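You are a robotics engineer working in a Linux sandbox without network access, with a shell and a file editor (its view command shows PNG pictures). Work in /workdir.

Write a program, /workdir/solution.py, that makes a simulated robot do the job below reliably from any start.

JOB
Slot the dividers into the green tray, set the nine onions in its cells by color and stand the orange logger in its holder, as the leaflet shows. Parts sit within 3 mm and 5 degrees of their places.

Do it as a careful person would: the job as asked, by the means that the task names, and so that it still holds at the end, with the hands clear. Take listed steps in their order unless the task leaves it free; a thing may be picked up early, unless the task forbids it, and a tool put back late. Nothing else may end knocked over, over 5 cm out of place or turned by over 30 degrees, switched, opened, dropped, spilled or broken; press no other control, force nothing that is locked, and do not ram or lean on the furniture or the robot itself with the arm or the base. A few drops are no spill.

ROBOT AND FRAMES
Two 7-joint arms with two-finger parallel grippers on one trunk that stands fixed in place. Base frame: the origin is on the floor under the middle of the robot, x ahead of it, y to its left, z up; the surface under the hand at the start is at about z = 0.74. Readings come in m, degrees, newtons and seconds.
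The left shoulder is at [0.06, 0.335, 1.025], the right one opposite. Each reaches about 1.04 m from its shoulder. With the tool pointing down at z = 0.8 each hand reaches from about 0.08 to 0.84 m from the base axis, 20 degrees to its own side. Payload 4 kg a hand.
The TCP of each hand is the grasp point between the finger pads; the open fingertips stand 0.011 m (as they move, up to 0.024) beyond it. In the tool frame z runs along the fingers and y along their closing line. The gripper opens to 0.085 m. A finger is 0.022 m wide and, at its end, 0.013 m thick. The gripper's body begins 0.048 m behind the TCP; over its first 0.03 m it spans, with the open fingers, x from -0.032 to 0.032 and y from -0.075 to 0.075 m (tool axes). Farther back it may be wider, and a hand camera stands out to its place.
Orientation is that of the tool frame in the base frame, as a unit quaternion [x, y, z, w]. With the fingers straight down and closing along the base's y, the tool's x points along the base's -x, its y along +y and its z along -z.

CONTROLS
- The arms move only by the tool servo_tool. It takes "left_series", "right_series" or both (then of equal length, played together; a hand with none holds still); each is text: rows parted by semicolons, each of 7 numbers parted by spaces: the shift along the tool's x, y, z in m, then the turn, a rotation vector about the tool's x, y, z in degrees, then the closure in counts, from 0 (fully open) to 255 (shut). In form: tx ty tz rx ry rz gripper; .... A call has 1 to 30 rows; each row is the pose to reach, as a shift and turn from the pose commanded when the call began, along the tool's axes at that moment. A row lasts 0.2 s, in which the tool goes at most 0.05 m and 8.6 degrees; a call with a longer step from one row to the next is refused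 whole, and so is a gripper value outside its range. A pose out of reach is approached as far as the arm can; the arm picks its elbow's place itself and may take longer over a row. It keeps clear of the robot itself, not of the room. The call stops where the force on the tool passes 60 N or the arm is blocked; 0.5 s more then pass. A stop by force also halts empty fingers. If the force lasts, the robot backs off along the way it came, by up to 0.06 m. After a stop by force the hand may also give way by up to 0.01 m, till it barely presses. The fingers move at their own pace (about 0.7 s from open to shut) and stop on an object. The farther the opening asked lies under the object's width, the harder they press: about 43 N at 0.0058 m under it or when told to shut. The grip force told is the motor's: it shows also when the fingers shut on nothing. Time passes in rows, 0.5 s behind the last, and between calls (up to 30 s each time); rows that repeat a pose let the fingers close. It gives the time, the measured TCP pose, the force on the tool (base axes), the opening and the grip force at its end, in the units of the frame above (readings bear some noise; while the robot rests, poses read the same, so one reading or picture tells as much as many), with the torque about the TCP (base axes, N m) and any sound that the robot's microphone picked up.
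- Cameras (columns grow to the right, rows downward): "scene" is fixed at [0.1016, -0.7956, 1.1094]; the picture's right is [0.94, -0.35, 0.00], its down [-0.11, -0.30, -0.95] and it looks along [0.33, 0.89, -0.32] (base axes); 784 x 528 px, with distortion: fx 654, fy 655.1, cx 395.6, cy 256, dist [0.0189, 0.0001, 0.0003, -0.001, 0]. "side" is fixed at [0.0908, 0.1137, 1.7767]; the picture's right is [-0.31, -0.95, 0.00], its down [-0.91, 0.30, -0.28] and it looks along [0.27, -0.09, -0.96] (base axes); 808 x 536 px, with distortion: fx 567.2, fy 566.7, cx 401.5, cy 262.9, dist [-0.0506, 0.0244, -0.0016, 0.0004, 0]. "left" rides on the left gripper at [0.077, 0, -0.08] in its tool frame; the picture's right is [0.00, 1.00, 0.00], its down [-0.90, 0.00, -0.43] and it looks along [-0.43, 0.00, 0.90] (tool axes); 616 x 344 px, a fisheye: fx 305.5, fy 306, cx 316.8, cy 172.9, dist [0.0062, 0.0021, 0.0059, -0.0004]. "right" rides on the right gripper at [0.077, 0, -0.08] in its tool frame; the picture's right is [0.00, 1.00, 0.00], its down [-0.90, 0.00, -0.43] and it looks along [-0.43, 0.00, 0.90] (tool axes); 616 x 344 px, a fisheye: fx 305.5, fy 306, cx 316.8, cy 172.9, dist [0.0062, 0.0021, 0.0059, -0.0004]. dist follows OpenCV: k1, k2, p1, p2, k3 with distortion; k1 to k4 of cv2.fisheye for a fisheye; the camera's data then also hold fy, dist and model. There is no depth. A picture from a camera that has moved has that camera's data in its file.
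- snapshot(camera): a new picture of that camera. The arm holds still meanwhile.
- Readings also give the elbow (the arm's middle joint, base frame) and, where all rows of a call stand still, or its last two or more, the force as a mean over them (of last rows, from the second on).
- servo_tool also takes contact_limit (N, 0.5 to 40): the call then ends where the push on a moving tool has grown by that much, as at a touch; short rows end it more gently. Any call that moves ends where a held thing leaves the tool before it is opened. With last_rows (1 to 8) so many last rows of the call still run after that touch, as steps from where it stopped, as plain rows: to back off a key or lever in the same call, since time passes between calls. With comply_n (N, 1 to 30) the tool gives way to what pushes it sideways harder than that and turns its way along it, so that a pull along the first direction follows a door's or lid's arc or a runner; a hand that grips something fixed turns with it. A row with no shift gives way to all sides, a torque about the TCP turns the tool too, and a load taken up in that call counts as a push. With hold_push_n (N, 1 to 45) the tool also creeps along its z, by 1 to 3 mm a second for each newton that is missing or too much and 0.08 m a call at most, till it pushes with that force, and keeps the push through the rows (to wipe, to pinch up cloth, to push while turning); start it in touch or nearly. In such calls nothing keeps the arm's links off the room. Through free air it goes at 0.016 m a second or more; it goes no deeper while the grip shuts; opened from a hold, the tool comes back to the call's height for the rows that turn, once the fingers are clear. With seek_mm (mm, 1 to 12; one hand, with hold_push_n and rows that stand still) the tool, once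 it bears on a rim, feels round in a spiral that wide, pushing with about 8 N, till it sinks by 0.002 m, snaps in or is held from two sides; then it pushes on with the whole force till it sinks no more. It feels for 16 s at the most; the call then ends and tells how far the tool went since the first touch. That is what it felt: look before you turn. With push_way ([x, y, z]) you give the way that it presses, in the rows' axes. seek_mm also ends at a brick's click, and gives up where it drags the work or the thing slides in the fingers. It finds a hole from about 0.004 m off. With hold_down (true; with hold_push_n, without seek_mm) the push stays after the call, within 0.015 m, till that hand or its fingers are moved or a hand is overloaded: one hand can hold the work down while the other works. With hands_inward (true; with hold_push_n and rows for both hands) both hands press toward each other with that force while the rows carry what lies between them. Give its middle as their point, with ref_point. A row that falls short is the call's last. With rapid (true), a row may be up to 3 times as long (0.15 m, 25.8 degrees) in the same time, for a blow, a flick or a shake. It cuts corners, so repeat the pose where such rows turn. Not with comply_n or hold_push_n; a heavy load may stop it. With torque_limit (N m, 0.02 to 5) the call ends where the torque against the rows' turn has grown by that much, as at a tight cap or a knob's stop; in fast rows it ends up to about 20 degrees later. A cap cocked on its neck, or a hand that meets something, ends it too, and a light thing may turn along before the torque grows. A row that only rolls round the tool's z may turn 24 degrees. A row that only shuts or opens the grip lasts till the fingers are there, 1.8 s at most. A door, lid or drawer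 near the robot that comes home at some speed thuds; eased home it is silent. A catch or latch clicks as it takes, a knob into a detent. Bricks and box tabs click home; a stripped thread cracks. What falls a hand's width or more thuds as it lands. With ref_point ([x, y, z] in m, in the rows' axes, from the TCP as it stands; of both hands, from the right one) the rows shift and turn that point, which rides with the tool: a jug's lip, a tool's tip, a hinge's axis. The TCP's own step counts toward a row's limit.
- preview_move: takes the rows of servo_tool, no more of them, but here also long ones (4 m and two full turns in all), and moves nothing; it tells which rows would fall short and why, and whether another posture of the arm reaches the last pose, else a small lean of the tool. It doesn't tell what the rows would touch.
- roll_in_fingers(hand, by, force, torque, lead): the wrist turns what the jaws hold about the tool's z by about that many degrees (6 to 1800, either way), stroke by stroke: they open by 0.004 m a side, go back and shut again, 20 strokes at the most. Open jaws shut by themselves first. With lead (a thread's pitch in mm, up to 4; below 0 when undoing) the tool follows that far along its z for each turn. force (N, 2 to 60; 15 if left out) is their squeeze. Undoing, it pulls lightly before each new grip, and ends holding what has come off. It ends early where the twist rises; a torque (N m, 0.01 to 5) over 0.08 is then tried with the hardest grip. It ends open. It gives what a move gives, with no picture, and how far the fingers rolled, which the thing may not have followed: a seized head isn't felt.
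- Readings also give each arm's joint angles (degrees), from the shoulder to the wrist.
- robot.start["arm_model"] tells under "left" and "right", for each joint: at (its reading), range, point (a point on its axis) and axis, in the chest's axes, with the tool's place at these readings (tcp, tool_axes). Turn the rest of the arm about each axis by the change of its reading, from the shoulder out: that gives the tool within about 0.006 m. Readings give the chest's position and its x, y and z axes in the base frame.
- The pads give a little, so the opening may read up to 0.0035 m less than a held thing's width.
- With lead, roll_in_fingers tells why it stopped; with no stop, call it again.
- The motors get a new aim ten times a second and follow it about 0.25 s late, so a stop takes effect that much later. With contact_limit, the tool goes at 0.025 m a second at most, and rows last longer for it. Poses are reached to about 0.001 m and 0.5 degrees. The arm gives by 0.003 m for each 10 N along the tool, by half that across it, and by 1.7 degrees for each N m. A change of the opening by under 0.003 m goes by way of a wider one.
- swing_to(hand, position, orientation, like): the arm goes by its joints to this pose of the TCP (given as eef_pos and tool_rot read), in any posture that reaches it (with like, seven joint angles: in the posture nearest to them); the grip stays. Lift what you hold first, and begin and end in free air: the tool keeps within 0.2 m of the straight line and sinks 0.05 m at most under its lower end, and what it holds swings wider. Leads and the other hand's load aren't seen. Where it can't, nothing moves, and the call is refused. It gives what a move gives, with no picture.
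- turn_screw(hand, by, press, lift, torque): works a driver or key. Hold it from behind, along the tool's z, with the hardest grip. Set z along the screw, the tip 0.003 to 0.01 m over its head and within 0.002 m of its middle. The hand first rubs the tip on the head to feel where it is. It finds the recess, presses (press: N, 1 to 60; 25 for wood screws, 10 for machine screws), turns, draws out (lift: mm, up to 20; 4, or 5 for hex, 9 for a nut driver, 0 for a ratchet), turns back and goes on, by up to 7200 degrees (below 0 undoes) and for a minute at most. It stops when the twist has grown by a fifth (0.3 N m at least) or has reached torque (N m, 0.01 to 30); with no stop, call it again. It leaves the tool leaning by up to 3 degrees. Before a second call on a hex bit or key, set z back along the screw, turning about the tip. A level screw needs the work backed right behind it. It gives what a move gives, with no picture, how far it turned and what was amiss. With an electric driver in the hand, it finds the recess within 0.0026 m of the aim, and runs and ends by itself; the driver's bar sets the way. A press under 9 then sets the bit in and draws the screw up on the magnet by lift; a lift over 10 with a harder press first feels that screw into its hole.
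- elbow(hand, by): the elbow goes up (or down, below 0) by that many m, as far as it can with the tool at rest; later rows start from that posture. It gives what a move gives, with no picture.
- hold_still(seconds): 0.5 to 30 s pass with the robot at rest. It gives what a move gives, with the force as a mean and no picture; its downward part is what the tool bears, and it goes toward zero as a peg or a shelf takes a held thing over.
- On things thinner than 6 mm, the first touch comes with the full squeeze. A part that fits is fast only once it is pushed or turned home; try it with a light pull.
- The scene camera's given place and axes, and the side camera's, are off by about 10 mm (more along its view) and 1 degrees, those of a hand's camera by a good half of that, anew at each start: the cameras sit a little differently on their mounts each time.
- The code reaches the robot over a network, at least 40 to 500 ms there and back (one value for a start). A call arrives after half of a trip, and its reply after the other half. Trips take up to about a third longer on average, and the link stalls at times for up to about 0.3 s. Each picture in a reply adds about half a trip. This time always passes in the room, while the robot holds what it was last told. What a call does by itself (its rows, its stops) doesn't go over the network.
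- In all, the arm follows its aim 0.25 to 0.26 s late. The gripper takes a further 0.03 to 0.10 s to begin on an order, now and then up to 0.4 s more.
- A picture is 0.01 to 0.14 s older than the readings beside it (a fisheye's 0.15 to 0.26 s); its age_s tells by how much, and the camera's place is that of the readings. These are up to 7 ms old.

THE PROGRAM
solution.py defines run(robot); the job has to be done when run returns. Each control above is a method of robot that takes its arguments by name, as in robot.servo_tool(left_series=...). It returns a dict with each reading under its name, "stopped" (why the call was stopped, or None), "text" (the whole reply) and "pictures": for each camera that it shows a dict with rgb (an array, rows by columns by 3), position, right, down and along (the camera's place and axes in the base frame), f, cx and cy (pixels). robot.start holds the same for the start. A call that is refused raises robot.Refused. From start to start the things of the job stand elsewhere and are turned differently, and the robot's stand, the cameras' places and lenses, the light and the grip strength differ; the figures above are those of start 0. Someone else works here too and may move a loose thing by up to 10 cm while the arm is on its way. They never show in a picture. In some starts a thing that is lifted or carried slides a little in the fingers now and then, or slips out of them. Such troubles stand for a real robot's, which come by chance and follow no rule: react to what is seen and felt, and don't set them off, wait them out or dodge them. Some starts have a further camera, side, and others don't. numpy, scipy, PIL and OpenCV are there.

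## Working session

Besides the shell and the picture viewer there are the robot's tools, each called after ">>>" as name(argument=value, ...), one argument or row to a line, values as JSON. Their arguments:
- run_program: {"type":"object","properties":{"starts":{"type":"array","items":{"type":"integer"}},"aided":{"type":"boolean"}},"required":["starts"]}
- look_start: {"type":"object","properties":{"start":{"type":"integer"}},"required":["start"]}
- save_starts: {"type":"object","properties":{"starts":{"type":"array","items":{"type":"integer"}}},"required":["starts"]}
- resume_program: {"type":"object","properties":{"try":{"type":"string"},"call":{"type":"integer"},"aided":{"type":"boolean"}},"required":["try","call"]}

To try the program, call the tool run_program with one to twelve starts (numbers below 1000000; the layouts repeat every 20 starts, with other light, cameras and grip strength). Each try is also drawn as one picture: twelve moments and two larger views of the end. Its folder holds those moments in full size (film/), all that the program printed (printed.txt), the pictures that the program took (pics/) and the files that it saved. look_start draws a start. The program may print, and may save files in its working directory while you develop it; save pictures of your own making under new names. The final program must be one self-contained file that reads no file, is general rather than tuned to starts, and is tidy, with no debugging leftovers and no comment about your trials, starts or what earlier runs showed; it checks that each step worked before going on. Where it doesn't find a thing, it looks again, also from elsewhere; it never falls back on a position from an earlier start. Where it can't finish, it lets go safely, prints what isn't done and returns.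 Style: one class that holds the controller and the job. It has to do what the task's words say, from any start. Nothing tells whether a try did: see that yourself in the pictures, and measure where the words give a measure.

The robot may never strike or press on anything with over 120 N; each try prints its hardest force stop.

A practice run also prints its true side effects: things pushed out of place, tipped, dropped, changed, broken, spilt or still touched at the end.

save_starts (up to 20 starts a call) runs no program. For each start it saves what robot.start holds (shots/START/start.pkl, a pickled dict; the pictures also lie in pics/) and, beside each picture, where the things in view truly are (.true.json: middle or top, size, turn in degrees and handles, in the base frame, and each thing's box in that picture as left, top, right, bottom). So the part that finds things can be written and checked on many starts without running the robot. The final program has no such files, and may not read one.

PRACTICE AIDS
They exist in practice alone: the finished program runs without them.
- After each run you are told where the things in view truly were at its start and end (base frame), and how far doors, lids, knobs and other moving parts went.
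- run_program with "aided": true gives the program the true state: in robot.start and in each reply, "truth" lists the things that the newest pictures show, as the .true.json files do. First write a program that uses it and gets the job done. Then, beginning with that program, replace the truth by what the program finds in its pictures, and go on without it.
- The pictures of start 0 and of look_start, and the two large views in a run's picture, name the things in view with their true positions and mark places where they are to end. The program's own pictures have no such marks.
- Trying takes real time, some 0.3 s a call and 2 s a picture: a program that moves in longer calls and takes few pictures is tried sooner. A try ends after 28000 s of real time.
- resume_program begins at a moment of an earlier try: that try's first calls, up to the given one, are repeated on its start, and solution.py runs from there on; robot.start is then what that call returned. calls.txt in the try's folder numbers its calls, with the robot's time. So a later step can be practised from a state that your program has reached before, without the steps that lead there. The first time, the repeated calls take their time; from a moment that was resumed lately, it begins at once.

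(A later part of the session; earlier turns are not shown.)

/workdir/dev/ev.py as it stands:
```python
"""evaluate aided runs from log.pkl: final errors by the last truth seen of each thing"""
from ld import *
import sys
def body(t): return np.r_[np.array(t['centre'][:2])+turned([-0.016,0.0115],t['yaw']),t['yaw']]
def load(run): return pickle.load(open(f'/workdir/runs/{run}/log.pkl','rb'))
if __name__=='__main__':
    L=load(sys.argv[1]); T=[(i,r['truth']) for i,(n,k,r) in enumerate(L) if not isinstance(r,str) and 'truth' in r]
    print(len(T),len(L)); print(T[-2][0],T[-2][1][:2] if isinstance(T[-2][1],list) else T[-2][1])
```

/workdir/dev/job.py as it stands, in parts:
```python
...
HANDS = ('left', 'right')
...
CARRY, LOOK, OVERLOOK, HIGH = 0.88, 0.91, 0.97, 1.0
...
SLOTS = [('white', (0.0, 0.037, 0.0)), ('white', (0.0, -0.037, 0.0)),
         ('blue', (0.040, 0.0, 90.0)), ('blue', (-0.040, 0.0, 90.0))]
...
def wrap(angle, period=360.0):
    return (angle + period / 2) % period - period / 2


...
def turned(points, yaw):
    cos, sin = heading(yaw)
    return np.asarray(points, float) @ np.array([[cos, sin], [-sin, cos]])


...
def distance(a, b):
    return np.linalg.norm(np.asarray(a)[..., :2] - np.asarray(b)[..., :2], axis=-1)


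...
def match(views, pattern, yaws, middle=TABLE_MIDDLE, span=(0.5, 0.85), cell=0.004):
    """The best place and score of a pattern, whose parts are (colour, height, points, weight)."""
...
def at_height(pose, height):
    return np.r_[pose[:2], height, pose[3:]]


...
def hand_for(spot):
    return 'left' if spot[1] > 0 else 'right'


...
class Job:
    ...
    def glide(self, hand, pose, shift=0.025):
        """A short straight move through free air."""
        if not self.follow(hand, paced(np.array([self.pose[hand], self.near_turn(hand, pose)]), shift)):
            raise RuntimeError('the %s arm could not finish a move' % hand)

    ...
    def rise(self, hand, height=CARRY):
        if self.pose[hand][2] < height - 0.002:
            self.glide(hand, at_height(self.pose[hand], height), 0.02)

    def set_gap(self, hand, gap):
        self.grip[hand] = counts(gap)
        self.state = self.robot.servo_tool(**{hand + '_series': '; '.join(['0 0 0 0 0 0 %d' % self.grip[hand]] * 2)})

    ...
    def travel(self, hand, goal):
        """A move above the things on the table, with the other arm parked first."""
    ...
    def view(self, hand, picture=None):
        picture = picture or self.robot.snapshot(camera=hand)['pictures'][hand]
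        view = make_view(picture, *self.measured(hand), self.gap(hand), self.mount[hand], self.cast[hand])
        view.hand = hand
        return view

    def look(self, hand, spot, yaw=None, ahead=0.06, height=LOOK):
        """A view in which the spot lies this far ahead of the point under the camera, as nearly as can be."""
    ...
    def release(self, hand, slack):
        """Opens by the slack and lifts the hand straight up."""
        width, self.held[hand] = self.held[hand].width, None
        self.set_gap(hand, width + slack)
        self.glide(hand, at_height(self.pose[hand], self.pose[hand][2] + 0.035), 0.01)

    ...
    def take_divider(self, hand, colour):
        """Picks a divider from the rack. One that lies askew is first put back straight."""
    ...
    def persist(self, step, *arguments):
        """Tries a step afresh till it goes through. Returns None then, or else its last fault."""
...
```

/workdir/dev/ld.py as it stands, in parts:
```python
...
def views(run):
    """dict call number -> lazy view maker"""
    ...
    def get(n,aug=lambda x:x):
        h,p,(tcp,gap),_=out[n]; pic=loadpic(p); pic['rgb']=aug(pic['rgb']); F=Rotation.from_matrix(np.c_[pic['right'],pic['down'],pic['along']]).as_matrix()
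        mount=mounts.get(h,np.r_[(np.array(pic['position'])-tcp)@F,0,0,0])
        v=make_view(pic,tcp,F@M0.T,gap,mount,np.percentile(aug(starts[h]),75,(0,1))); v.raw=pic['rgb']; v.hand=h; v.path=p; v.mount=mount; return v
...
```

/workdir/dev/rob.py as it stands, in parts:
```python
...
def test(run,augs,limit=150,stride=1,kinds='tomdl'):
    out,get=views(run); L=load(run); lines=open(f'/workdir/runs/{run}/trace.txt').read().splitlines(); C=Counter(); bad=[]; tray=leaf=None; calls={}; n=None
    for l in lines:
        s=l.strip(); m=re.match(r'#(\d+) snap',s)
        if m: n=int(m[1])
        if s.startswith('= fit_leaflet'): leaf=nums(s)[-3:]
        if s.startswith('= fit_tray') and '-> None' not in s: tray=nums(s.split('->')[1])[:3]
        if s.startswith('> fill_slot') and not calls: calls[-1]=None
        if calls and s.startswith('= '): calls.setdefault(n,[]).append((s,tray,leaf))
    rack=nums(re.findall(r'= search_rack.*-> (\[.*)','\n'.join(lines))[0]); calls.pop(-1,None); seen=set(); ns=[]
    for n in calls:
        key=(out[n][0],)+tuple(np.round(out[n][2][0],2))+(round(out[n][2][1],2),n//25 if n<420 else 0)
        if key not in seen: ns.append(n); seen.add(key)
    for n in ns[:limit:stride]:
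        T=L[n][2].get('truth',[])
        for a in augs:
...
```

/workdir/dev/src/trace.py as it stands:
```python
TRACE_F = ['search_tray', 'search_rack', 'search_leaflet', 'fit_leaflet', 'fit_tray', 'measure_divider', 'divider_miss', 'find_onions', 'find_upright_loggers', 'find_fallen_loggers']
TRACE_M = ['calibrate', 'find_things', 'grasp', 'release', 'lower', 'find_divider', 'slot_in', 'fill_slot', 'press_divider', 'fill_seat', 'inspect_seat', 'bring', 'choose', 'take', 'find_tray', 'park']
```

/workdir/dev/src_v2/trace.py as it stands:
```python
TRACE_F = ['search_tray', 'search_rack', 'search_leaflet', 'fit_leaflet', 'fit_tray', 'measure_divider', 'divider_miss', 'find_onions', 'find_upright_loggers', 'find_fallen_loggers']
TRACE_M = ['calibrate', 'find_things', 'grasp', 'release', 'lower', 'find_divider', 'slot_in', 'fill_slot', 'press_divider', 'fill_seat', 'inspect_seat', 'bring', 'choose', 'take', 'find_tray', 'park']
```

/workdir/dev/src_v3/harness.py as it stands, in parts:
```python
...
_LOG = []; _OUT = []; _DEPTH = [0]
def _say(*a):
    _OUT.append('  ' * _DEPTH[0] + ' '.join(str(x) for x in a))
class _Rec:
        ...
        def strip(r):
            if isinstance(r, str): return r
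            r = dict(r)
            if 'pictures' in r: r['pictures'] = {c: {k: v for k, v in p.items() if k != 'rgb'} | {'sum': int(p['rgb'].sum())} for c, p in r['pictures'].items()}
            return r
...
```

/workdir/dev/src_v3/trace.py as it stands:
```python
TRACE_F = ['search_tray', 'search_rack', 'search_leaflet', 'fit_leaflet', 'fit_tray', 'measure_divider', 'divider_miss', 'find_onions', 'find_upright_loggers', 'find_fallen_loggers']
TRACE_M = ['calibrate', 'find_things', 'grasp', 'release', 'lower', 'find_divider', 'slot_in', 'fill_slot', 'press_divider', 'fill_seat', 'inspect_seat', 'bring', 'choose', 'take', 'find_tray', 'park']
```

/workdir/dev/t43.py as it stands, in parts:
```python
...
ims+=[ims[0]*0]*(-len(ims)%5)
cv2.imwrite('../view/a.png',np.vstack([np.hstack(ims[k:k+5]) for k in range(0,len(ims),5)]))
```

```bash
cd /workdir/dev; export OMP_NUM_THREADS=1; R=$(ls -d ../runs/021_*); mkdir -p robtmp; cp job.py rob.py ev.py ld.py mont.py robtmp/; cd robtmp; (nohup python3 -u rob.py all 1 md $(echo "$R" | head -6) > ../o1.txt 2>&1 &) ; (nohup python3 -u rob.py all 1 md $(echo "$R" | tail -6) > ../o2.txt 2>&1 &) ; cd ..
cat > x6.py <<'EOF'

def EXPERIMENT(j):
    rng = np.random.default_rng(int(abs(j.state['left_eef_pos'][0]) * 1e4))
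    def P(*a):
        f = j.persist(*a)
        if f: print('FAULT', a[0].__name__, a[1:] if a[0].__name__ != 'find_things' else '', f)
    P(j.find_things, [j.view(h, j.state['pictures'][h]) for h in HANDS])
    if j.rack is None: return
    h = hand_for(j.rack + j.tray)
    def spoil(colour):
        _say('### spoil')
        j.take_divider(h, colour); o = j.held[h].origin
        turn = rng.choice([-1, 1]) * rng.uniform(3, 5.5); end = rng.choice([-1, 1])
        side = end * 0.065 * np.sin(np.radians(turn))
        pose = o + np.r_[turned([rng.uniform(-0.006, 0.006), side], o[3]), 0.019, turn, 0]
        j.travel(h, at_height(pose, CARRY)); j.glide(h, pose, 0.01); j.release(h, 0.016); j.rise(h)
        j.set_gap(h, 0.085); j.look(h, o, o[3], 0.1)
        T = [t for t in _LOG[-1][2].get('truth', []) if 'divider' in t['name'] and distance(t['centre'], o) < 0.02]
        print('spoiled', colour, round(turn, 1), end, [(round(t['centre'][2], 3), round(wrap(t['yaw'] - o[3], 180), 1)) for t in T])
    for k, slot in enumerate(SLOTS):
        if k % 2: P(spoil, slot[0])
        P(j.fill_slot, *slot)
    P(j.park)
EOF
sed -i "s/'park'\]/'park', 'take_divider', 'straightened']/" src/trace.py; sh mk.sh x6.py; sleep 420; cat o1.txt o2.txt
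```

```text
021_start200 {'divider_miss': 8, 'search_rack': 4, 'measure_divider': 4}
021_start201 {'divider_miss': 8, 'search_rack': 4, 'measure_divider': 4}
    over measure_divider 2 43:none; 73:none
021_start211 {'divider_miss': 8, 'search_rack': 4, 'measure_divider': 4}
    over measure_divider 1 43:none
    over search_rack 3 71:off; 101:off; 131:off
    warm divider_miss 1 94:white) inf was 0.0008
021_start212 {'divider_miss': 8, 'search_rack': 4, 'measure_divider': 4}
    bright measure_divider 1 43:none
    bright divider_miss 1 64:white) inf was 0.0004
```

>>> run_program(
  starts=[700,701,702,703,704,705],
  aided=true,
)

```text
start 700: the program ran to its end; ended at 461 s after 227 calls; force stops 0; side effects: none; picture: runs/027_start700/film.png
truly, at the start (base frame, m): trial tray middle [0.398, 0.107, 0.758], turned 88.0 degrees; white divider middle [0.374, 0.356, 0.766], turned -16.0 degrees; blue divider middle [0.393, 0.426, 0.766], turned -16.0 degrees; white divider middle [0.364, 0.322, 0.766], turned -16.0 degrees; blue divider middle [0.383, 0.391, 0.766], turned -16.0 degrees; humidity logger middle [0.528, 0.33, 0.769], turned 43.0 degrees; small white onion middle [0.386, -0.232, 0.761], turned -94.0 degrees; small brown onion middle [0.49, -0.328, 0.762], turned -83.0 degrees; small red onion middle [0.292, -0.09, 0.761], turned -109.0 degrees; small brown onion middle [0.496, -0.097, 0.762], turned -11.0 degrees; small red onion middle [0.267, -0.35, 0.761], turned -101.0 degrees; small white onion middle [0.502, -0.182, 0.761], turned 119.0 degrees; small red onion middle [0.392, -0.312, 0.761], turned -81.0 degrees; small white onion middle [0.386, -0.109, 0.761], turned 173.0 degrees; small brown onion middle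 [0.278, -0.202, 0.762], turned 48.0 degrees; leaflet middle [0.752, 0.022, 0.873], turned -93.0 degrees
truly, at the end (base frame, m): trial tray middle [0.4, 0.102, 0.758], turned 88.0 degrees; white divider middle [0.352, 0.087, 0.761], turned -92.0 degrees; blue divider middle [0.39, 0.126, 0.761], turned -1.0 degrees; white divider middle [0.426, 0.085, 0.761], turned -92.0 degrees; blue divider middle [0.387, 0.046, 0.761], turned -2.0 degrees; humidity logger middle [0.528, 0.33, 0.769], turned 43.0 degrees; small white onion middle [0.386, -0.232, 0.761], turned -94.0 degrees; small brown onion middle [0.49, -0.328, 0.762], turned -83.0 degrees; small red onion middle [0.292, -0.09, 0.761], turned -109.0 degrees; small brown onion middle [0.496, -0.097, 0.762], turned -11.0 degrees; small red onion middle [0.267, -0.35, 0.761], turned -101.0 degrees; small white onion middle [0.502, -0.182, 0.761], turned 119.0 degrees; small red onion middle [0.392, -0.312, 0.761], turned -81.0 degrees; small white onion middle [0.386, -0.109, 0.761], turned 173.0 degrees; small brown onion middle [0.278, -0.202, 0.762], turned 48.0 degrees; air nozzle middle [0.369, 0.621, 0.763], turned 180.0 degrees
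truly, parts that move: brown mailer left inner wall turns from 90 (shut) to 0 (open) degrees: 0 at the start, 0 to 0 on the way, 0 at the end
spoiled white -5.4 1 [(0.776, np.float64(-5.1))]
spoiled blue -4.2 1 [(0.771, np.float64(-3.3))]
calls 228 secs 524 fails []

start 701: the program ran to its end; ended at 617 s after 329 calls; force stops 0; side effects: none; picture: runs/027_start701/film.png
truly, at the start (base frame, m): trial tray middle [0.382, 0.074, 0.758], turned -90.0 degrees; white divider middle [0.399, 0.358, 0.766], turned 18.0 degrees; blue divider middle [0.377, 0.427, 0.766], turned 18.0 degrees; white divider middle [0.41, 0.324, 0.766], turned 18.0 degrees; blue divider middle [0.388, 0.393, 0.766], turned 18.0 degrees; humidity logger middle [0.611, 0.401, 0.769], turned 59.0 degrees; small white onion middle [0.38, -0.195, 0.761], turned -104.0 degrees; small brown onion middle [0.471, -0.275, 0.762], turned -88.0 degrees; small red onion middle [0.282, -0.113, 0.761], turned 124.0 degrees; small brown onion middle [0.474, -0.149, 0.762], turned 23.0 degrees; small red onion middle [0.272, -0.325, 0.761], turned 52.0 degrees; small white onion middle [0.587, -0.209, 0.761], turned 112.0 degrees; small red onion middle [0.378, -0.322, 0.761], turned -12.0 degrees; small white onion middle [0.367, -0.113, 0.761], turned 136.0 degrees; small brown onion middle [0.288, -0.202, 0.762], turned 63.0 degrees; leaflet middle [0.693, 0.08, 0.873], turned -87.0 degrees
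truly, at the end (base frame, m): trial tray middle [0.384, 0.073, 0.758], turned -90.0 degrees; white divider middle [0.432, 0.088, 0.761], turned -90.0 degrees; blue divider middle [0.394, 0.048, 0.761], turned 0.0 degrees; white divider middle [0.415, 0.311, 0.762], turned 18.0 degrees; blue divider middle [0.39, 0.404, 0.762], turned 14.0 degrees; humidity logger middle [0.611, 0.401, 0.769], turned 59.0 degrees; small white onion middle [0.38, -0.195, 0.761], turned -104.0 degrees; small brown onion middle [0.471, -0.275, 0.762], turned -88.0 degrees; small red onion middle [0.282, -0.113, 0.761], turned 124.0 degrees; small brown onion middle [0.474, -0.149, 0.762], turned 23.0 degrees; small red onion middle [0.272, -0.325, 0.761], turned 52.0 degrees; small white onion middle [0.587, -0.209, 0.761], turned 112.0 degrees; small red onion middle [0.378, -0.322, 0.761], turned -12.0 degrees; small white onion middle [0.367, -0.113, 0.761], turned 136.0 degrees; small brown onion middle [0.288, -0.202, 0.762], turned 63.0 degrees; air nozzle middle [0.369, 0.621, 0.763], turned 180.0 degrees
truly, parts that move: brown mailer left inner wall turns from 90 (shut) to 0 (open) degrees: 0 at the start, 0 to 0 on the way, 0 at the end
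spoiled white 5.0 1 [(0.762, np.float64(0.0))]
A step failed: no white divider was found in the rack.
A step failed: no white divider was found in the rack.
A step failed: no white divider was found in the rack.
A step failed: no white divider was found in the rack.
A step failed: no white divider was found in the rack.
A step failed: no white divider was found in the rack.
FAULT fill_slot ('white', (0.0, -0.037, 0.0)) no white divider was found in the rack
spoiled blue -5.3 -1 [(0.762, np.float64(-3.8))]
A step failed: no blue divider was found in the rack.
A step failed: no blue divider was found in the rack.
A step failed: no blue divider was found in the rack.
A step failed: no blue divider was found in the rack.
A step failed: no blue divider was found in the rack.
A step failed: no blue divider was found in the rack.
FAULT fill_slot ('blue', (-0.04, 0.0, 90.0)) no blue divider was found in the rack
calls 330 secs 731 fails ["'no blue divider was found in the rack')", "'no white divider was found in the rack')"]

start 702: the program ran to its end; ended at 1041 s after 486 calls; force stops 0; side effects: none; picture: runs/027_start702/film.png
truly, at the start (base frame, m): trial tray middle [0.49, 0.008, 0.758], turned 2.0 degrees; white divider middle [0.442, 0.329, 0.766], turned 36.0 degrees; blue divider middle [0.401, 0.388, 0.766], turned 36.0 degrees; white divider middle [0.463, 0.3, 0.766], turned 36.0 degrees; blue divider middle [0.422, 0.358, 0.766], turned 36.0 degrees; humidity logger middle [0.622, 0.28, 0.769], turned 180.0 degrees; small white onion middle [0.472, -0.252, 0.761], turned -107.0 degrees; small brown onion middle [0.539, -0.344, 0.762], turned -113.0 degrees; small red onion middle [0.292, -0.172, 0.761], turned 58.0 degrees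; small brown onion middle [0.486, -0.169, 0.762], turned 16.0 degrees; small red onion middle [0.416, -0.427, 0.761], turned 159.0 degrees; small white onion middle [0.702, -0.23, 0.761], turned 124.0 degrees; small red onion middle [0.405, -0.332, 0.761], turned 64.0 degrees; small white onion middle [0.397, -0.205, 0.761], turned 3.0 degrees; small brown onion middle [0.328, -0.291, 0.762], turned -166.0 degrees; leaflet middle [0.812, 0.114, 0.873], turned -84.0 degrees
truly, at the end (base frame, m): trial tray middle [0.49, 0.006, 0.758], turned 2.0 degrees; white divider middle [0.472, 0.054, 0.761], turned 2.0 degrees; blue divider middle [0.513, 0.018, 0.761], turned -88.0 degrees; white divider middle [0.455, 0.294, 0.771], turned 31.0 degrees; blue divider middle [0.425, 0.354, 0.762], turned 40.0 degrees; humidity logger middle [0.622, 0.28, 0.769], turned 180.0 degrees; small white onion middle [0.472, -0.252, 0.761], turned -107.0 degrees; small brown onion middle [0.539, -0.344, 0.762], turned -113.0 degrees; small red onion middle [0.292, -0.172, 0.761], turned 58.0 degrees; small brown onion middle [0.486, -0.169, 0.762], turned 16.0 degrees; small red onion middle [0.416, -0.427, 0.761], turned 159.0 degrees; small white onion middle [0.702, -0.23, 0.761], turned 124.0 degrees; small red onion middle [0.405, -0.332, 0.761], turned 64.0 degrees; small white onion middle [0.397, -0.205, 0.761], turned 3.0 degrees; small brown onion middle [0.328, -0.291, 0.762], turned -166.0 degrees; driver module middle [0.364, 0.571, 0.764], turned -90.0 degrees
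truly, parts that move: brown mailer left inner wall turns from 90 (shut) to 0 (open) degrees: 0 at the start, 0 to 0 on the way, 0 at the end
spoiled white -4.6 -1 [(0.775, np.float64(-3.5))]
A step failed: the white divider would not go into its slot.
A step failed: no white divider was found in the rack.
A step failed: no white divider was found in the rack.
A step failed: no white divider was found in the rack.
A step failed: no white divider was found in the rack.
A step failed: no white divider was found in the rack.
FAULT fill_slot ('white', (0.0, -0.037, 0.0)) no white divider was found in the rack
spoiled blue 4.2 -1 [(0.762, np.float64(5.9))]
A step failed: no blue divider was found in the rack.
A step failed: no blue divider was found in the rack.
A step failed: no blue divider was found in the rack.
A step failed: no blue divider was found in the rack.
A step failed: no blue divider was found in the rack.
A step failed: no blue divider was found in the rack.
FAULT fill_slot ('blue', (-0.04, 0.0, 90.0)) no blue divider was found in the rack
calls 487 secs 1087 fails ["'no blue divider was found in the rack')", "'no white divider was found in the rack')", "'the white divider would not go into its slot')"]

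start 703: the program ran to its end; ended at 763 s after 395 calls; force stops 0; side effects: none; picture: runs/027_start703/film.png
truly, at the start (base frame, m): trial tray middle [0.354, 0.13, 0.758], turned -94.0 degrees; white divider middle [0.354, 0.398, 0.766], turned -29.0 degrees; blue divider middle [0.389, 0.461, 0.766], turned -29.0 degrees; white divider middle [0.337, 0.366, 0.766], turned -29.0 degrees; blue divider middle [0.371, 0.43, 0.766], turned -29.0 degrees; humidity logger middle [0.525, 0.221, 0.769], turned -90.0 degrees; small white onion middle [0.392, -0.182, 0.761], turned -94.0 degrees; small brown onion middle [0.565, -0.21, 0.762], turned -76.0 degrees; small red onion middle [0.302, -0.093, 0.761], turned 116.0 degrees; small brown onion middle [0.533, 0.013, 0.762], turned 8.0 degrees; small red onion middle [0.276, -0.205, 0.761], turned 133.0 degrees; small white onion middle [0.525, -0.091, 0.761], turned 124.0 degrees; small red onion middle [0.516, -0.293, 0.761], turned -119.0 degrees; small white onion middle [0.437, -0.087, 0.761], turned 139.0 degrees; small brown onion middle [0.373, -0.253, 0.762], turned 69.0 degrees; leaflet middle [0.718, 0.141, 0.873], turned -83.0 degrees
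truly, at the end (base frame, m): trial tray middle [0.351, 0.129, 0.758], turned -93.0 degrees; white divider middle [0.351, 0.388, 0.762], turned -24.0 degrees; blue divider middle [0.361, 0.104, 0.761], turned -3.0 degrees; white divider middle [0.4, 0.142, 0.761], turned -93.0 degrees; blue divider middle [0.366, 0.184, 0.761], turned -3.0 degrees; humidity logger middle [0.525, 0.221, 0.769], turned -90.0 degrees; small white onion middle [0.392, -0.182, 0.761], turned -94.0 degrees; small brown onion middle [0.565, -0.21, 0.762], turned -76.0 degrees; small red onion middle [0.302, -0.093, 0.761], turned 116.0 degrees; small brown onion middle [0.533, 0.013, 0.762], turned 8.0 degrees; small red onion middle [0.276, -0.205, 0.761], turned 133.0 degrees; small white onion middle [0.525, -0.091, 0.761], turned 124.0 degrees; small red onion middle [0.516, -0.293, 0.761], turned -119.0 degrees; small white onion middle [0.437, -0.087, 0.761], turned 139.0 degrees; small brown onion middle [0.373, -0.253, 0.762], turned 69.0 degrees; brown mailer left inner wall middle [0.363, -0.556, 0.741], turned to 0.0 degrees (shut 90.0, open 0.0)
truly, parts that move: brown mailer left inner wall turns from 90 (shut) to 0 (open) degrees: 0 at the start, 0 to 0 on the way, 0 at the end
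spoiled white 5.3 -1 [(0.762, np.float64(4.6))]
A step failed: no white divider was found in the rack.
A step failed: no white divider was found in the rack.
A step failed: no white divider was found in the rack.
A step failed: no white divider was found in the rack.
A step failed: no white divider was found in the rack.
A step failed: no white divider was found in the rack.
FAULT fill_slot ('white', (0.0, -0.037, 0.0)) no white divider was found in the rack
spoiled blue -4.9 -1 [(0.772, np.float64(-4.6))]
A step failed: the blue divider would not go into its slot.
A step failed: the blue divider would not go into its slot.
calls 396 secs 891 fails ["'no white divider was found in the rack')", "'the blue divider would not go into its slot')"]

start 704: the program ran to its end; ended at 573 s after 299 calls; force stops 0; side effects: none; picture: runs/027_start704/film.png
truly, at the start (base frame, m): trial tray middle [0.37, 0.119, 0.758], turned 174.0 degrees; white divider middle [0.379, 0.361, 0.766], turned 24.0 degrees; blue divider middle [0.349, 0.427, 0.766], turned 24.0 degrees; white divider middle [0.394, 0.328, 0.766], turned 24.0 degrees; blue divider middle [0.364, 0.394, 0.766], turned 24.0 degrees; humidity logger middle [0.583, 0.346, 0.769], turned 30.0 degrees; small white onion middle [0.4, -0.188, 0.761], turned 104.0 degrees; small brown onion middle [0.454, -0.269, 0.762], turned -102.0 degrees; small red onion middle [0.293, -0.074, 0.761], turned 121.0 degrees; small brown onion middle [0.478, -0.108, 0.762], turned 31.0 degrees; small red onion middle [0.26, -0.246, 0.761], turned 85.0 degrees; small white onion middle [0.548, -0.206, 0.761], turned -70.0 degrees; small red onion middle [0.326, -0.232, 0.761], turned 179.0 degrees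; small white onion middle [0.385, -0.092, 0.761], turned 143.0 degrees; small brown onion middle [0.253, -0.157, 0.762], turned 54.0 degrees; leaflet middle [0.729, 0.044, 0.873], turned -92.0 degrees
truly, at the end (base frame, m): trial tray middle [0.372, 0.117, 0.758], turned 174.0 degrees; white divider middle [0.383, 0.067, 0.761], turned -6.0 degrees; blue divider middle [0.347, 0.109, 0.761], turned -96.0 degrees; white divider middle [0.39, 0.141, 0.761], turned -6.0 degrees; blue divider middle [0.363, 0.385, 0.762], turned 18.0 degrees; humidity logger middle [0.583, 0.346, 0.769], turned 30.0 degrees; small white onion middle [0.4, -0.188, 0.761], turned 104.0 degrees; small brown onion middle [0.454, -0.269, 0.762], turned -102.0 degrees; small red onion middle [0.293, -0.074, 0.761], turned 121.0 degrees; small brown onion middle [0.478, -0.108, 0.762], turned 31.0 degrees; small red onion middle [0.26, -0.246, 0.761], turned 85.0 degrees; small white onion middle [0.548, -0.206, 0.761], turned -70.0 degrees; small red onion middle [0.326, -0.232, 0.761], turned 179.0 degrees; small white onion middle [0.385, -0.092, 0.761], turned 143.0 degrees; small brown onion middle [0.253, -0.157, 0.762], turned 54.0 degrees; brown mailer left inner wall middle [0.363, -0.556, 0.741], turned to 0.0 degrees (shut 90.0, open 0.0)
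truly, parts that move: brown mailer left inner wall turns from 90 (shut) to 0 (open) degrees: 0 at the start, 0 to 0 on the way, 0 at the end
spoiled white -3.4 -1 [(0.772, np.float64(-3.2))]
A step failed: no white divider was found in the rack.
spoiled blue -5.0 1 [(0.762, np.float64(-6.0))]
A step failed: no blue divider was found in the rack.
A step failed: no blue divider was found in the rack.
A step failed: no blue divider was found in the rack.
A step failed: no blue divider was found in the rack.
A step failed: no blue divider was found in the rack.
A step failed: no blue divider was found in the rack.
FAULT fill_slot ('blue', (-0.04, 0.0, 90.0)) no blue divider was found in the rack
calls 300 secs 692 fails ["'no blue divider was found in the rack')", "'no white divider was found in the rack')"]

start 705: the program ran to its end; ended at 1666 s after 791 calls; force stops 0; side effects: none; picture: runs/027_start705/film.png
truly, at the start (base frame, m): trial tray middle [0.355, 0.16, 0.758], turned -87.0 degrees; white divider middle [0.347, 0.425, 0.766], turned -15.0 degrees; blue divider middle [0.366, 0.495, 0.766], turned -15.0 degrees; white divider middle [0.337, 0.391, 0.766], turned -15.0 degrees; blue divider middle [0.356, 0.46, 0.766], turned -15.0 degrees; humidity logger middle [0.517, 0.304, 0.769], turned -17.0 degrees; small white onion middle [0.39, -0.137, 0.761], turned -139.0 degrees; small brown onion middle [0.459, -0.283, 0.762], turned -126.0 degrees; small red onion middle [0.269, -0.075, 0.761], turned 150.0 degrees; small brown onion middle [0.452, -0.041, 0.762], turned 4.0 degrees; small red onion middle [0.286, -0.338, 0.761], turned 90.0 degrees; small white onion middle [0.548, -0.144, 0.761], turned 127.0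 degrees; small red onion middle [0.359, -0.28, 0.761], turned -7.0 degrees; small white onion middle [0.357, -0.041, 0.761], turned -83.0 degrees; small brown onion middle [0.301, -0.208, 0.762], turned 74.0 degrees; leaflet middle [0.732, 0.26, 0.873], turned -101.0 degrees
truly, at the end (base frame, m): trial tray middle [0.384, 0.157, 0.758], turned -84.0 degrees; white divider middle [0.43, 0.178, 0.761], turned -84.0 degrees; blue divider middle [0.389, 0.215, 0.774], turned 6.0 degrees; white divider middle [0.365, 0.159, 0.764], turned -87.0 degrees; blue divider middle [0.357, 0.461, 0.766], turned -16.0 degrees; humidity logger middle [0.517, 0.304, 0.769], turned -17.0 degrees; small white onion middle [0.39, -0.137, 0.761], turned -139.0 degrees; small brown onion middle [0.459, -0.283, 0.762], turned -126.0 degrees; small red onion middle [0.269, -0.075, 0.761], turned 150.0 degrees; small brown onion middle [0.452, -0.041, 0.762], turned 4.0 degrees; small red onion middle [0.286, -0.338, 0.761], turned 90.0 degrees; small white onion middle [0.548, -0.144, 0.761], turned 127.0 degrees; small red onion middle [0.359, -0.28, 0.761], turned -7.0 degrees; small white onion middle [0.357, -0.041, 0.761], turned -83.0 degrees; small brown onion middle [0.301, -0.208, 0.762], turned 74.0 degrees; brown mailer left inner wall middle [0.363, -0.556, 0.741], turned to 0.0 degrees (shut 90.0, open 0.0)
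truly, parts that move: brown mailer left inner wall turns from 90 (shut) to 0 (open) degrees: 0 at the start, 0 to 0 on the way, 0 at the end
spoiled white 3.9 -1 [(0.776, np.float64(3.5))]
A step failed: a white divider is not home in its slot.
A step failed: a white divider is not home in its slot.
A step failed: a white divider is not home in its slot.
A step failed: a white divider is not home in its slot.
A step failed: a white divider is not home in its slot.
A step failed: a white divider is not home in its slot.
FAULT fill_slot ('white', (0.0, -0.037, 0.0)) a white divider is not home in its slot
A step failed: the blue divider would not go into its slot.
A step failed: the blue divider would not go into its slot.
A step failed: the blue divider would not go into its slot.
A step failed: the blue divider would not go into its slot.
A step failed: the blue divider would not go into its slot.
A step failed: the blue divider would not go into its slot.
FAULT fill_slot ('blue', (0.04, 0.0, 90.0)) the blue divider would not go into its slot
A step failed: no blue divider was found in the rack.
A step failed: no blue divider was found in the rack.
A step failed: no blue divider was found in the rack.
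A step failed: no blue divider was found in the rack.
A step failed: no blue divider was found in the rack.
A step failed: no blue divider was found in the rack.
FAULT spoil ('blue',) no blue divider was found in the rack
A step failed: a blue divider is not home in its slot.
A step failed: a blue divider is not home in its slot.
A step failed: a blue divider is not home in its slot.
A step failed: a blue divider is not home in its slot.
A step failed: a blue divider is not home in its slot.
A step failed: a blue divider is not home in its slot.
FAULT fill_slot ('blue', (-0.04, 0.0, 90.0)) a blue divider is not home in its slot
calls 792 secs 1620 fails ["'a blue divider is not home in its slot')", "'a white divider is not home in its slot')", "'no blue divider was found in the rack')", "'the blue divider would not go into its slot')"]
```

```bash
cd /workdir/dev; cat o1.txt o2.txt; cat > t44.py <<'EOF'
from ev import *
ims=[]
for run in sys.argv[1:]:
    run=os.path.basename(run); out,get=views(run); lines=open(f'/workdir/runs/{run}/trace.txt').read().splitlines(); L=load(run)
    last=None; on=False
    for l in lines:
        s=l.strip(); m=re.match(r'#(\d+) snap',s)
        if s.startswith('### spoil'): on=True
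        if m: last=int(m[1])
        if on and s.startswith('> fill_slot'):
            on=False; im=cv2.imread(out[last][1])[:300,130:500].copy(); cv2.putText(im,'%s %d'%(run[-3:],last),(5,290),0,.6,(0,255,255)); ims.append(im)
ims+=[ims[0]*0]*(-len(ims)%4)
cv2.imwrite('../view/a.png',np.vstack([np.hstack(ims[k:k+4]) for k in range(0,len(ims),4)]))
EOF
python3 t44.py ../runs/027_*; python3 - <<'EOF'
import pickle
L=pickle.load(open('/workdir/runs/027_start701/log.pkl','rb'))
for n,k,r in L[::-1]:
    if not isinstance(r,str) and any('divider' in t['name'] and t['centre'][1]>0.25 for t in r.get('truth',[])):
        print([t for t in r['truth'] if 'divider' in t['name']]); break
EOF
```

```text
021_start200 {'divider_miss': 8, 'search_rack': 4, 'measure_divider': 4}
021_start201 {'divider_miss': 8, 'search_rack': 4, 'measure_divider': 4}
    over measure_divider 2 43:none; 73:none
021_start202 {'divider_miss': 8, 'search_rack': 4, 'measure_divider': 4}
    over measure_divider 4 44:none; 74:none; 104:none; 134:none
    over search_rack 1 132:off
021_start206 {'divider_miss': 8, 'search_rack': 4, 'measure_divider': 4}
021_start208 {'divider_miss': 8, 'search_rack': 4, 'measure_divider': 4}
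021_start209 {'divider_miss': 8, 'search_rack': 4, 'measure_divider': 4}
    over measure_divider 2 43:none; 73:none
    over search_rack 1 131:none
021_start211 {'divider_miss': 8, 'search_rack': 4, 'measure_divider': 4}
    over measure_divider 1 43:none
    over search_rack 3 71:off; 101:off; 131:off
    warm divider_miss 1 94:white) inf was 0.0008
021_start212 {'divider_miss': 8, 'search_rack': 4, 'measure_divider': 4}
    bright measure_divider 1 43:none
    bright divider_miss 1 64:white) inf was 0.0004
021_start213 {'divider_miss': 8, 'search_rack': 4, 'measure_divider': 4}
021_start214 {'divider_miss': 8, 'search_rack': 4, 'measure_divider': 4}
    over measure_divider 4 43:none; 73:1.9mm; 103:none; 133:none
    bright measure_divider 1 43:none
    over divider_miss 1 94:white) 0.0212 was 0.0016
    over search_rack 1 131:off
021_start218 {'divider_miss': 8, 'search_rack': 4, 'measure_divider': 4}
021_start219 {'divider_miss': 8, 'search_rack': 4, 'measure_divider': 4}
    over measure_divider 1 73:10.8mm
[{'name': 'white divider', 'centre': [0.432, 0.088, 0.761], 'size': [0.235, 0.004, 0.032], 'yaw': -90.0, 'tilt': 0, 'foot_top_z': [0.745, 0.777]}, {'name': 'blue divider', 'centre': [0.394, 0.048, 0.761], 'size': [0.217, 0.004, 0.032], 'yaw': 0.0, 'tilt': 0, 'foot_top_z': [0.745, 0.777]}, {'name': 'white divider', 'centre': [0.415, 0.311, 0.762], 'size': [0.235, 0.004, 0.032], 'yaw': 18.0, 'tilt': 90, 'foot_top_z': [0.76, 0.764]}, {'name': 'blue divider', 'centre': [0.39, 0.404, 0.762], 'size': [0.217, 0.004, 0.032], 'yaw': 14.0, 'tilt': 90, 'foot_top_z': [0.76, 0.764]}]
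```

View /workdir/view/a.png

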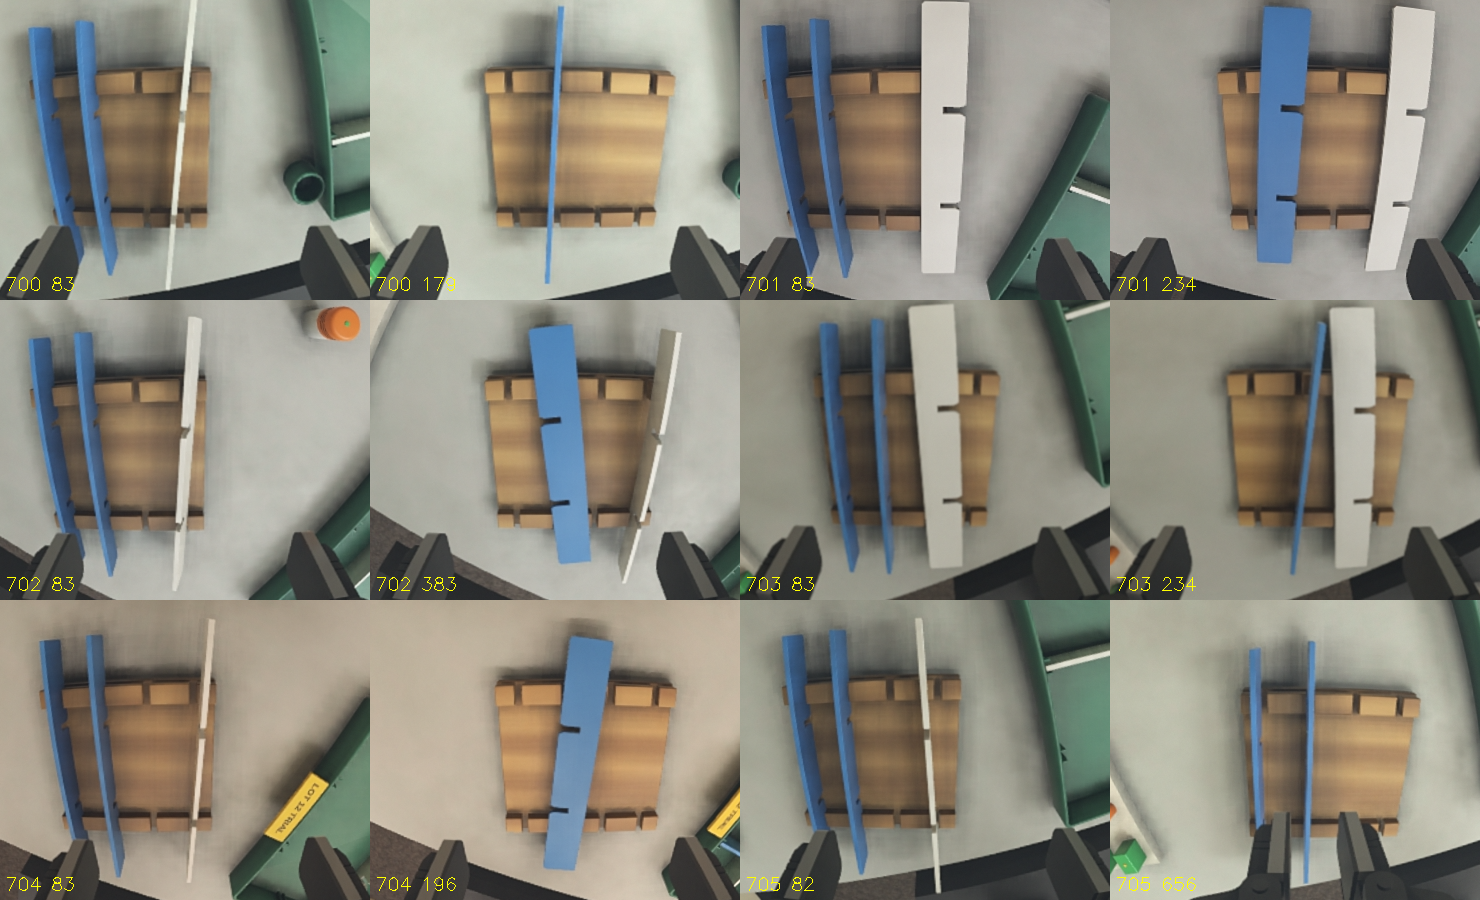

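```bash
cd /workdir; for s in 702 703 705; do echo "=== $s"; grep -v "^ *#[0-9]* snap\|find_tray\|fit_tray\|> slot_in" runs/027_start$s/trace.txt | grep -v "^ *#[0-9]* [lr].*[0-9]\] $" | sed 's/^ *//; s/ M \[.*gap/ gap/; s/ J \[[^]]*\]//; s/  */ /g' | awk '/### spoil/{n++} n>='$([ $s = 703 ] && echo 2 || echo 1) | cut -c1-170 | head -$([ $s = 705 ] && echo 42 || echo 52); done
```

```text
=== 702
### spoil
> take_divider(left, white)
> find_divider(left, white)
= search_rack([view]) -> [ 0.428 0.342 36. ]
= measure_divider(view, [ 0.4597 0.2983 216. ], white) -> {place=[ 0.4632 0.2993 215.5416] askew=False}
< find_divider {place=[ 0.4632 0.2993 215.5416] askew=False}
> grasp(left, [ 0.4632 0.2993 0.784 215.5416 0. ], white divider, [0.4632 0.2993 0.75 ], 0.004, 0.016, [[-0.1175, 0, 0.02, 0.02], [0.1175, 0, 0.02, 0.02]])
> straightened([ 0.4632 0.2993 215.5416])
< straightened [ 0.4632 0.2993 215.5416]
> release(left, 0.016)
> fill_slot(white, [0.0, -0.037, 0.0])
= divider_miss(view, [ 0.4772 -0.0186 2.1231], white) -> inf
> take_divider(left, white)
> find_divider(left, white)
= search_rack([view]) -> [ 0.432 0.346 36. ]
= measure_divider(view, [ 0.4637 0.3023 216. ], white) -> {place=[ 0.46 0.2968 211.4261] askew=False}
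< find_divider {place=[ 0.46 0.2968 211.4261] askew=False}
> grasp(left, [ 0.46 0.2968 0.784 211.4261 0. ], white divider, [0.46 0.2968 0.75 ], 0.004, 0.016, [[-0.1175, 0, 0.02, 0.02], [0.1175, 0, 0.02, 0.02]])
> straightened([ 0.46 0.2968 211.4261])
< straightened [ 0.46 0.2968 211.4261]
#105 l t259 [0.4786, -0.018, 0.7917] F [-0.6, -0.4, 0.2] gap 0.0043 STOP row 8 (left hand): the force on the tool changed by as much as w
< slot_in False
#112 l t276 [0.4773, -0.0185, 0.7918] F [0.3, -0.3, -0.3] gap 0.0043 STOP row 7 (left hand): the force on the tool changed by as much as w
< slot_in False
#119 l t294 [0.4813, -0.0183, 0.7887] F [0.2, -0.2, -0.6] gap 0.0043 STOP row 8 (left hand): the force on the tool changed by as much as w
< slot_in False
#126 l t312 [0.4798, -0.021, 0.7888] F [2.9, 1.3, 0.4] gap 0.0043 STOP row 8 (left hand): the force on the tool changed by as much as w
< slot_in False
#133 l t330 [0.4728, -0.0176, 0.7879] F [-0.2, -0.7, -0.2] gap 0.0043 STOP row 7 (left hand): the force on the tool changed by as much as w
< slot_in False
! fill_slot RuntimeError('the white divider would not go into its slot')
> lower(left, [ 0.46 0.2968 0.784 211.4261 0. ])
#137 l t342 [0.4604, 0.2971, 0.7936] F [0.8, -0.5, -0.6] gap 0.0043 STOP row 20 (left hand): the force on the tool changed by as much as 
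< lower False
> lower(left, [ 0.4583 0.2957 0.784 211.4261 0. ])
#141 l t354 [0.4588, 0.297, 0.7836] F [1.3, 0.7, 0.9] gap 0.0043 STOP row 25 (left hand): the force on the tool changed by as much as 
< lower True
> release(left, 0.016)
> fill_slot(white, [0.0, -0.037, 0.0])
= divider_miss(view, [ 0.474 -0.0189 1.6778], white) -> inf
> take_divider(left, white)
> find_divider(left, white)
= search_rack([view]) -> [ 0.428 0.346 33. ]
= measure_divider(view, [ 0.4574 0.3007 213. ], white) -> {place=[ 0.4596 0.2969 211.6252] askew=True}
< find_divider {place=[ 0.4596 0.2969 211.6252] askew=True}
> grasp(left, [ 0.4596 0.2969 0.784 211.6252 0. ], white divider, [0.4596 0.2969 0.75 ], 0.004, 0.016, [[-0.1175, 0, 0.02, 0.02], [0.1175, 0, 0.02, 0.02]])
> straightened([ 0.4596 0.2969 211.6252])
< straightened [ 0.4597 0.2966 211.4261]
> lower(left, [ 0.4597 0.2966 0.784 211.4261 0. ])
#163 l t402 [0.4599, 0.2951, 0.7944] F [1.1, -0.4, 1.1] gap 0.0041 STOP row 20 (left hand): the force on the tool changed by as much as 
< lower False
> lower(left, [ 0.458 0.2955 0.784 211.4261 0. ])
=== 703
### spoil
> take_divider(left, blue)
> find_divider(left, blue)
= search_rack([view]) -> [ 0.364 0.414 -30. ]
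= measure_divider(view, [ 0.373 0.4296 150. ], blue) -> {place=[ 0.3714 0.43 151.6039] askew=False}
< find_divider {place=[ 0.3714 0.43 151.6039] askew=False}
> grasp(left, [ 0.3714 0.43 0.784 151.6039 0. ], blue divider, [0.3714 0.43 0.75 ], 0.004, 0.016, [[-0.1085, 0, 0.02, 0.02], [0.1085, 0, 0.02, 0.02]])
> straightened([ 0.3714 0.43 151.6039])
< straightened [ 0.3714 0.43 151.6039]
> release(left, 0.016)
> fill_slot(blue, [-0.04, 0.0, 90.0])
= divider_miss(view, [ 0.37 0.1823 356.049 ], blue) -> inf
> take_divider(left, blue)
> find_divider(left, blue)
= search_rack([view]) -> [ 0.36 0.41 -33. ]
= measure_divider(view, [ 0.3698 0.4251 147. ], blue) -> {place=[ 0.3676 0.4256 146.5416] askew=False}
< find_divider {place=[ 0.3676 0.4256 146.5416] askew=False}
> grasp(left, [ 0.3676 0.4256 0.784 146.5416 0. ], blue divider, [0.3676 0.4256 0.75 ], 0.004, 0.016, [[-0.1085, 0, 0.02, 0.02], [0.1085, 0, 0.02, 0.02]])
> straightened([ 0.3676 0.4256 146.5416])
< straightened [ 0.3676 0.4256 146.5416]
#256 l t460 [0.3722, 0.1833, 0.789] F [-1.2, 0.2, 0.9] gap 0.004 STOP row 7 (left hand): the force on the tool changed by as much as w
< slot_in False
#263 l t476 [0.3697, 0.1821, 0.7911] F [1.1, -0.7, 0.2] gap 0.004 STOP row 6 (left hand): the force on the tool changed by as much as w
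< slot_in False
#270 l t492 [0.3726, 0.1824, 0.7892] F [-0.6, 0.2, 0.5] gap 0.004 STOP row 7 (left hand): the force on the tool changed by as much as w
< slot_in False
#277 l t507 [0.3698, 0.1816, 0.7899] F [1.2, -0.1, 1.9] gap 0.004 STOP row 6 (left hand): the force on the tool changed by as much as w
< slot_in False
#284 l t523 [0.3696, 0.1838, 0.7883] F [-0.5, -1.4, 1.6] gap 0.004 STOP row 7 (left hand): the force on the tool changed by as much as w
< slot_in False
! fill_slot RuntimeError('the blue divider would not go into its slot')
> lower(left, [ 0.3676 0.4256 0.784 146.5416 0. ])
#288 l t535 [0.3675, 0.426, 0.7911] F [-0.8, 0.4, 1.0] gap 0.004 STOP row 22 (left hand): the force on the tool changed by as much as 
< lower True
> release(left, 0.016)
> fill_slot(blue, [-0.04, 0.0, 90.0])
= divider_miss(view, [ 0.3675 0.183 356.5997], blue) -> inf
> take_divider(left, blue)
> find_divider(left, blue)
= search_rack([view]) -> [ 0.36 0.41 -33. ]
= measure_divider(view, [ 0.3698 0.4251 147. ], blue) -> {place=[ 0.3686 0.4254 146.5416] askew=False}
< find_divider {place=[ 0.3686 0.4254 146.5416] askew=False}
> grasp(left, [ 0.3686 0.4254 0.784 146.5416 0. ], blue divider, [0.3686 0.4254 0.75 ], 0.004, 0.016, [[-0.1085, 0, 0.02, 0.02], [0.1085, 0, 0.02, 0.02]])
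> straightened([ 0.3686 0.4254 146.5416])
< straightened [ 0.3686 0.4254 146.5416]
#313 l t582 [0.3688, 0.1834, 0.7925] F [-1.1, -1.0, 0.6] gap 0.0042 STOP row 5 (left hand): the force on the tool changed by as much as w
< slot_in False
#320 l t598 [0.3675, 0.1831, 0.789] F [1.2, 0.6, 0.3] gap 0.0042 STOP row 7 (left hand): the force on the tool changed by as much as w
< slot_in False
#327 l t614 [0.3709, 0.1827, 0.7897] F [-1.3, -0.5, 0.7] gap 0.0042 STOP row 8 (left hand): the force on the tool changed by as much as w
< slot_in False
#334 l t630 [0.3675, 0.1821, 0.7905] F [-0.3, -0.3, -2.4] gap 0.0042 STOP row 6 (left hand): the force on the tool changed by as much as w
=== 705
### spoil
> take_divider(left, white)
> find_divider(left, white)
= search_rack([view]) -> [ 0.352 0.442 -15. ]
= measure_divider(view, [ 0.338 0.3898 165. ], white) -> {place=[ 0.3369 0.391 164.5416] askew=False}
< find_divider {place=[ 0.3369 0.391 164.5416] askew=False}
> grasp(left, [ 0.3401 0.3901 0.7838 164.5416 8. ], white divider, [0.3369 0.391 0.75 ], 0.004, 0.016, [[-0.1175, 0, 0.02, 0.02], [0.1175, 0, 0.02, 0.02]])
> straightened([ 0.3369 0.391 164.5416])
< straightened [ 0.3369 0.391 164.5416]
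> release(left, 0.016)
> fill_slot(white, [0.0, -0.037, 0.0])
= divider_miss(view, [ 0.3278 0.1719 273.0468], white) -> inf
> take_divider(left, white)
> find_divider(left, white)
= search_rack([view]) -> [ 0.352 0.442 -15. ]
= measure_divider(view, [ 0.338 0.3898 165. ], white) -> {place=[ 0.3248 0.3975 168.2052] askew=False}
< find_divider {place=[ 0.3248 0.3975 168.2052] askew=False}
> grasp(left, [ 0.3281 0.3968 0.7838 168.2052 8. ], white divider, [0.3248 0.3975 0.75 ], 0.004, 0.016, [[-0.1175, 0, 0.02, 0.02], [0.1175, 0, 0.02, 0.02]])
> straightened([ 0.3248 0.3975 168.2052])
< straightened [ 0.3248 0.3975 168.2052]
#104 l t241 [0.3274, 0.1679, 0.7841] F [0.4, 0.0, 1.2] gap 0.0041 STOP row 10 (left hand): the force on the tool changed by as much as 
< slot_in True
> release(left, 0.012)
= divider_miss(view, [ 0.3277 0.1718 273.1315], white) -> 0.0268
> press_divider(left, [0.0, -0.037, 0.0])
#115 l t265 [0.332, 0.0971, 0.8284] F [0.1, 0.9, 2.0] gap 0.0 STOP row 21 (left hand): the force on the tool changed by as much as 
#118 l t276 [0.3251, 0.2457, 0.8066] F [0.0, 0.5, 2.9] gap 0.0 STOP row 28 (left hand): the force on the tool changed by as much as 
= divider_miss(view, [ 0.3279 0.172 273.0302], white) -> 0.0268
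! fill_slot RuntimeError('a white divider is not home in its slot')
> fill_slot(white, [0.0, -0.037, 0.0])
= divider_miss(view, [ 0.3278 0.172 273.0485], white) -> 0.0268
> press_divider(left, [0.0, -0.037, 0.0])
#132 l t302 [0.3315, 0.0973, 0.8283] F [-0.6, 0.9, 1.7] gap 0.0002 STOP row 21 (left hand): the force on the tool changed by as much as 
#135 l t312 [0.3247, 0.2471, 0.8067] F [0.4, 1.1, 2.5] gap 0.0002 STOP row 28 (left hand): the force on the tool changed by as much as 
= divider_miss(view, [ 0.3278 0.1722 273.0235], white) -> 0.0268
! fill_slot RuntimeError('a white divider is not home in its slot')
> fill_slot(white, [0.0, -0.037, 0.0])
= divider_miss(view, [ 0.3279 0.172 273.134 ], white) -> 0.0272
> press_divider(left, [0.0, -0.037, 0.0])
#149 l t338 [0.3325, 0.0965, 0.8285] F [0.0, 1.0, 2.0] gap 0.0 STOP row 20 (left hand): the force on the tool changed by as much as 
#152 l t349 [0.3243, 0.2477, 0.8064] F [0.3, 0.6, 2.3] gap 0.0 STOP row 28 (left hand): the force on the tool changed by as much as 
= divider_miss(view, [ 0.3278 0.1719 273.0738], white) -> 0.0264
```

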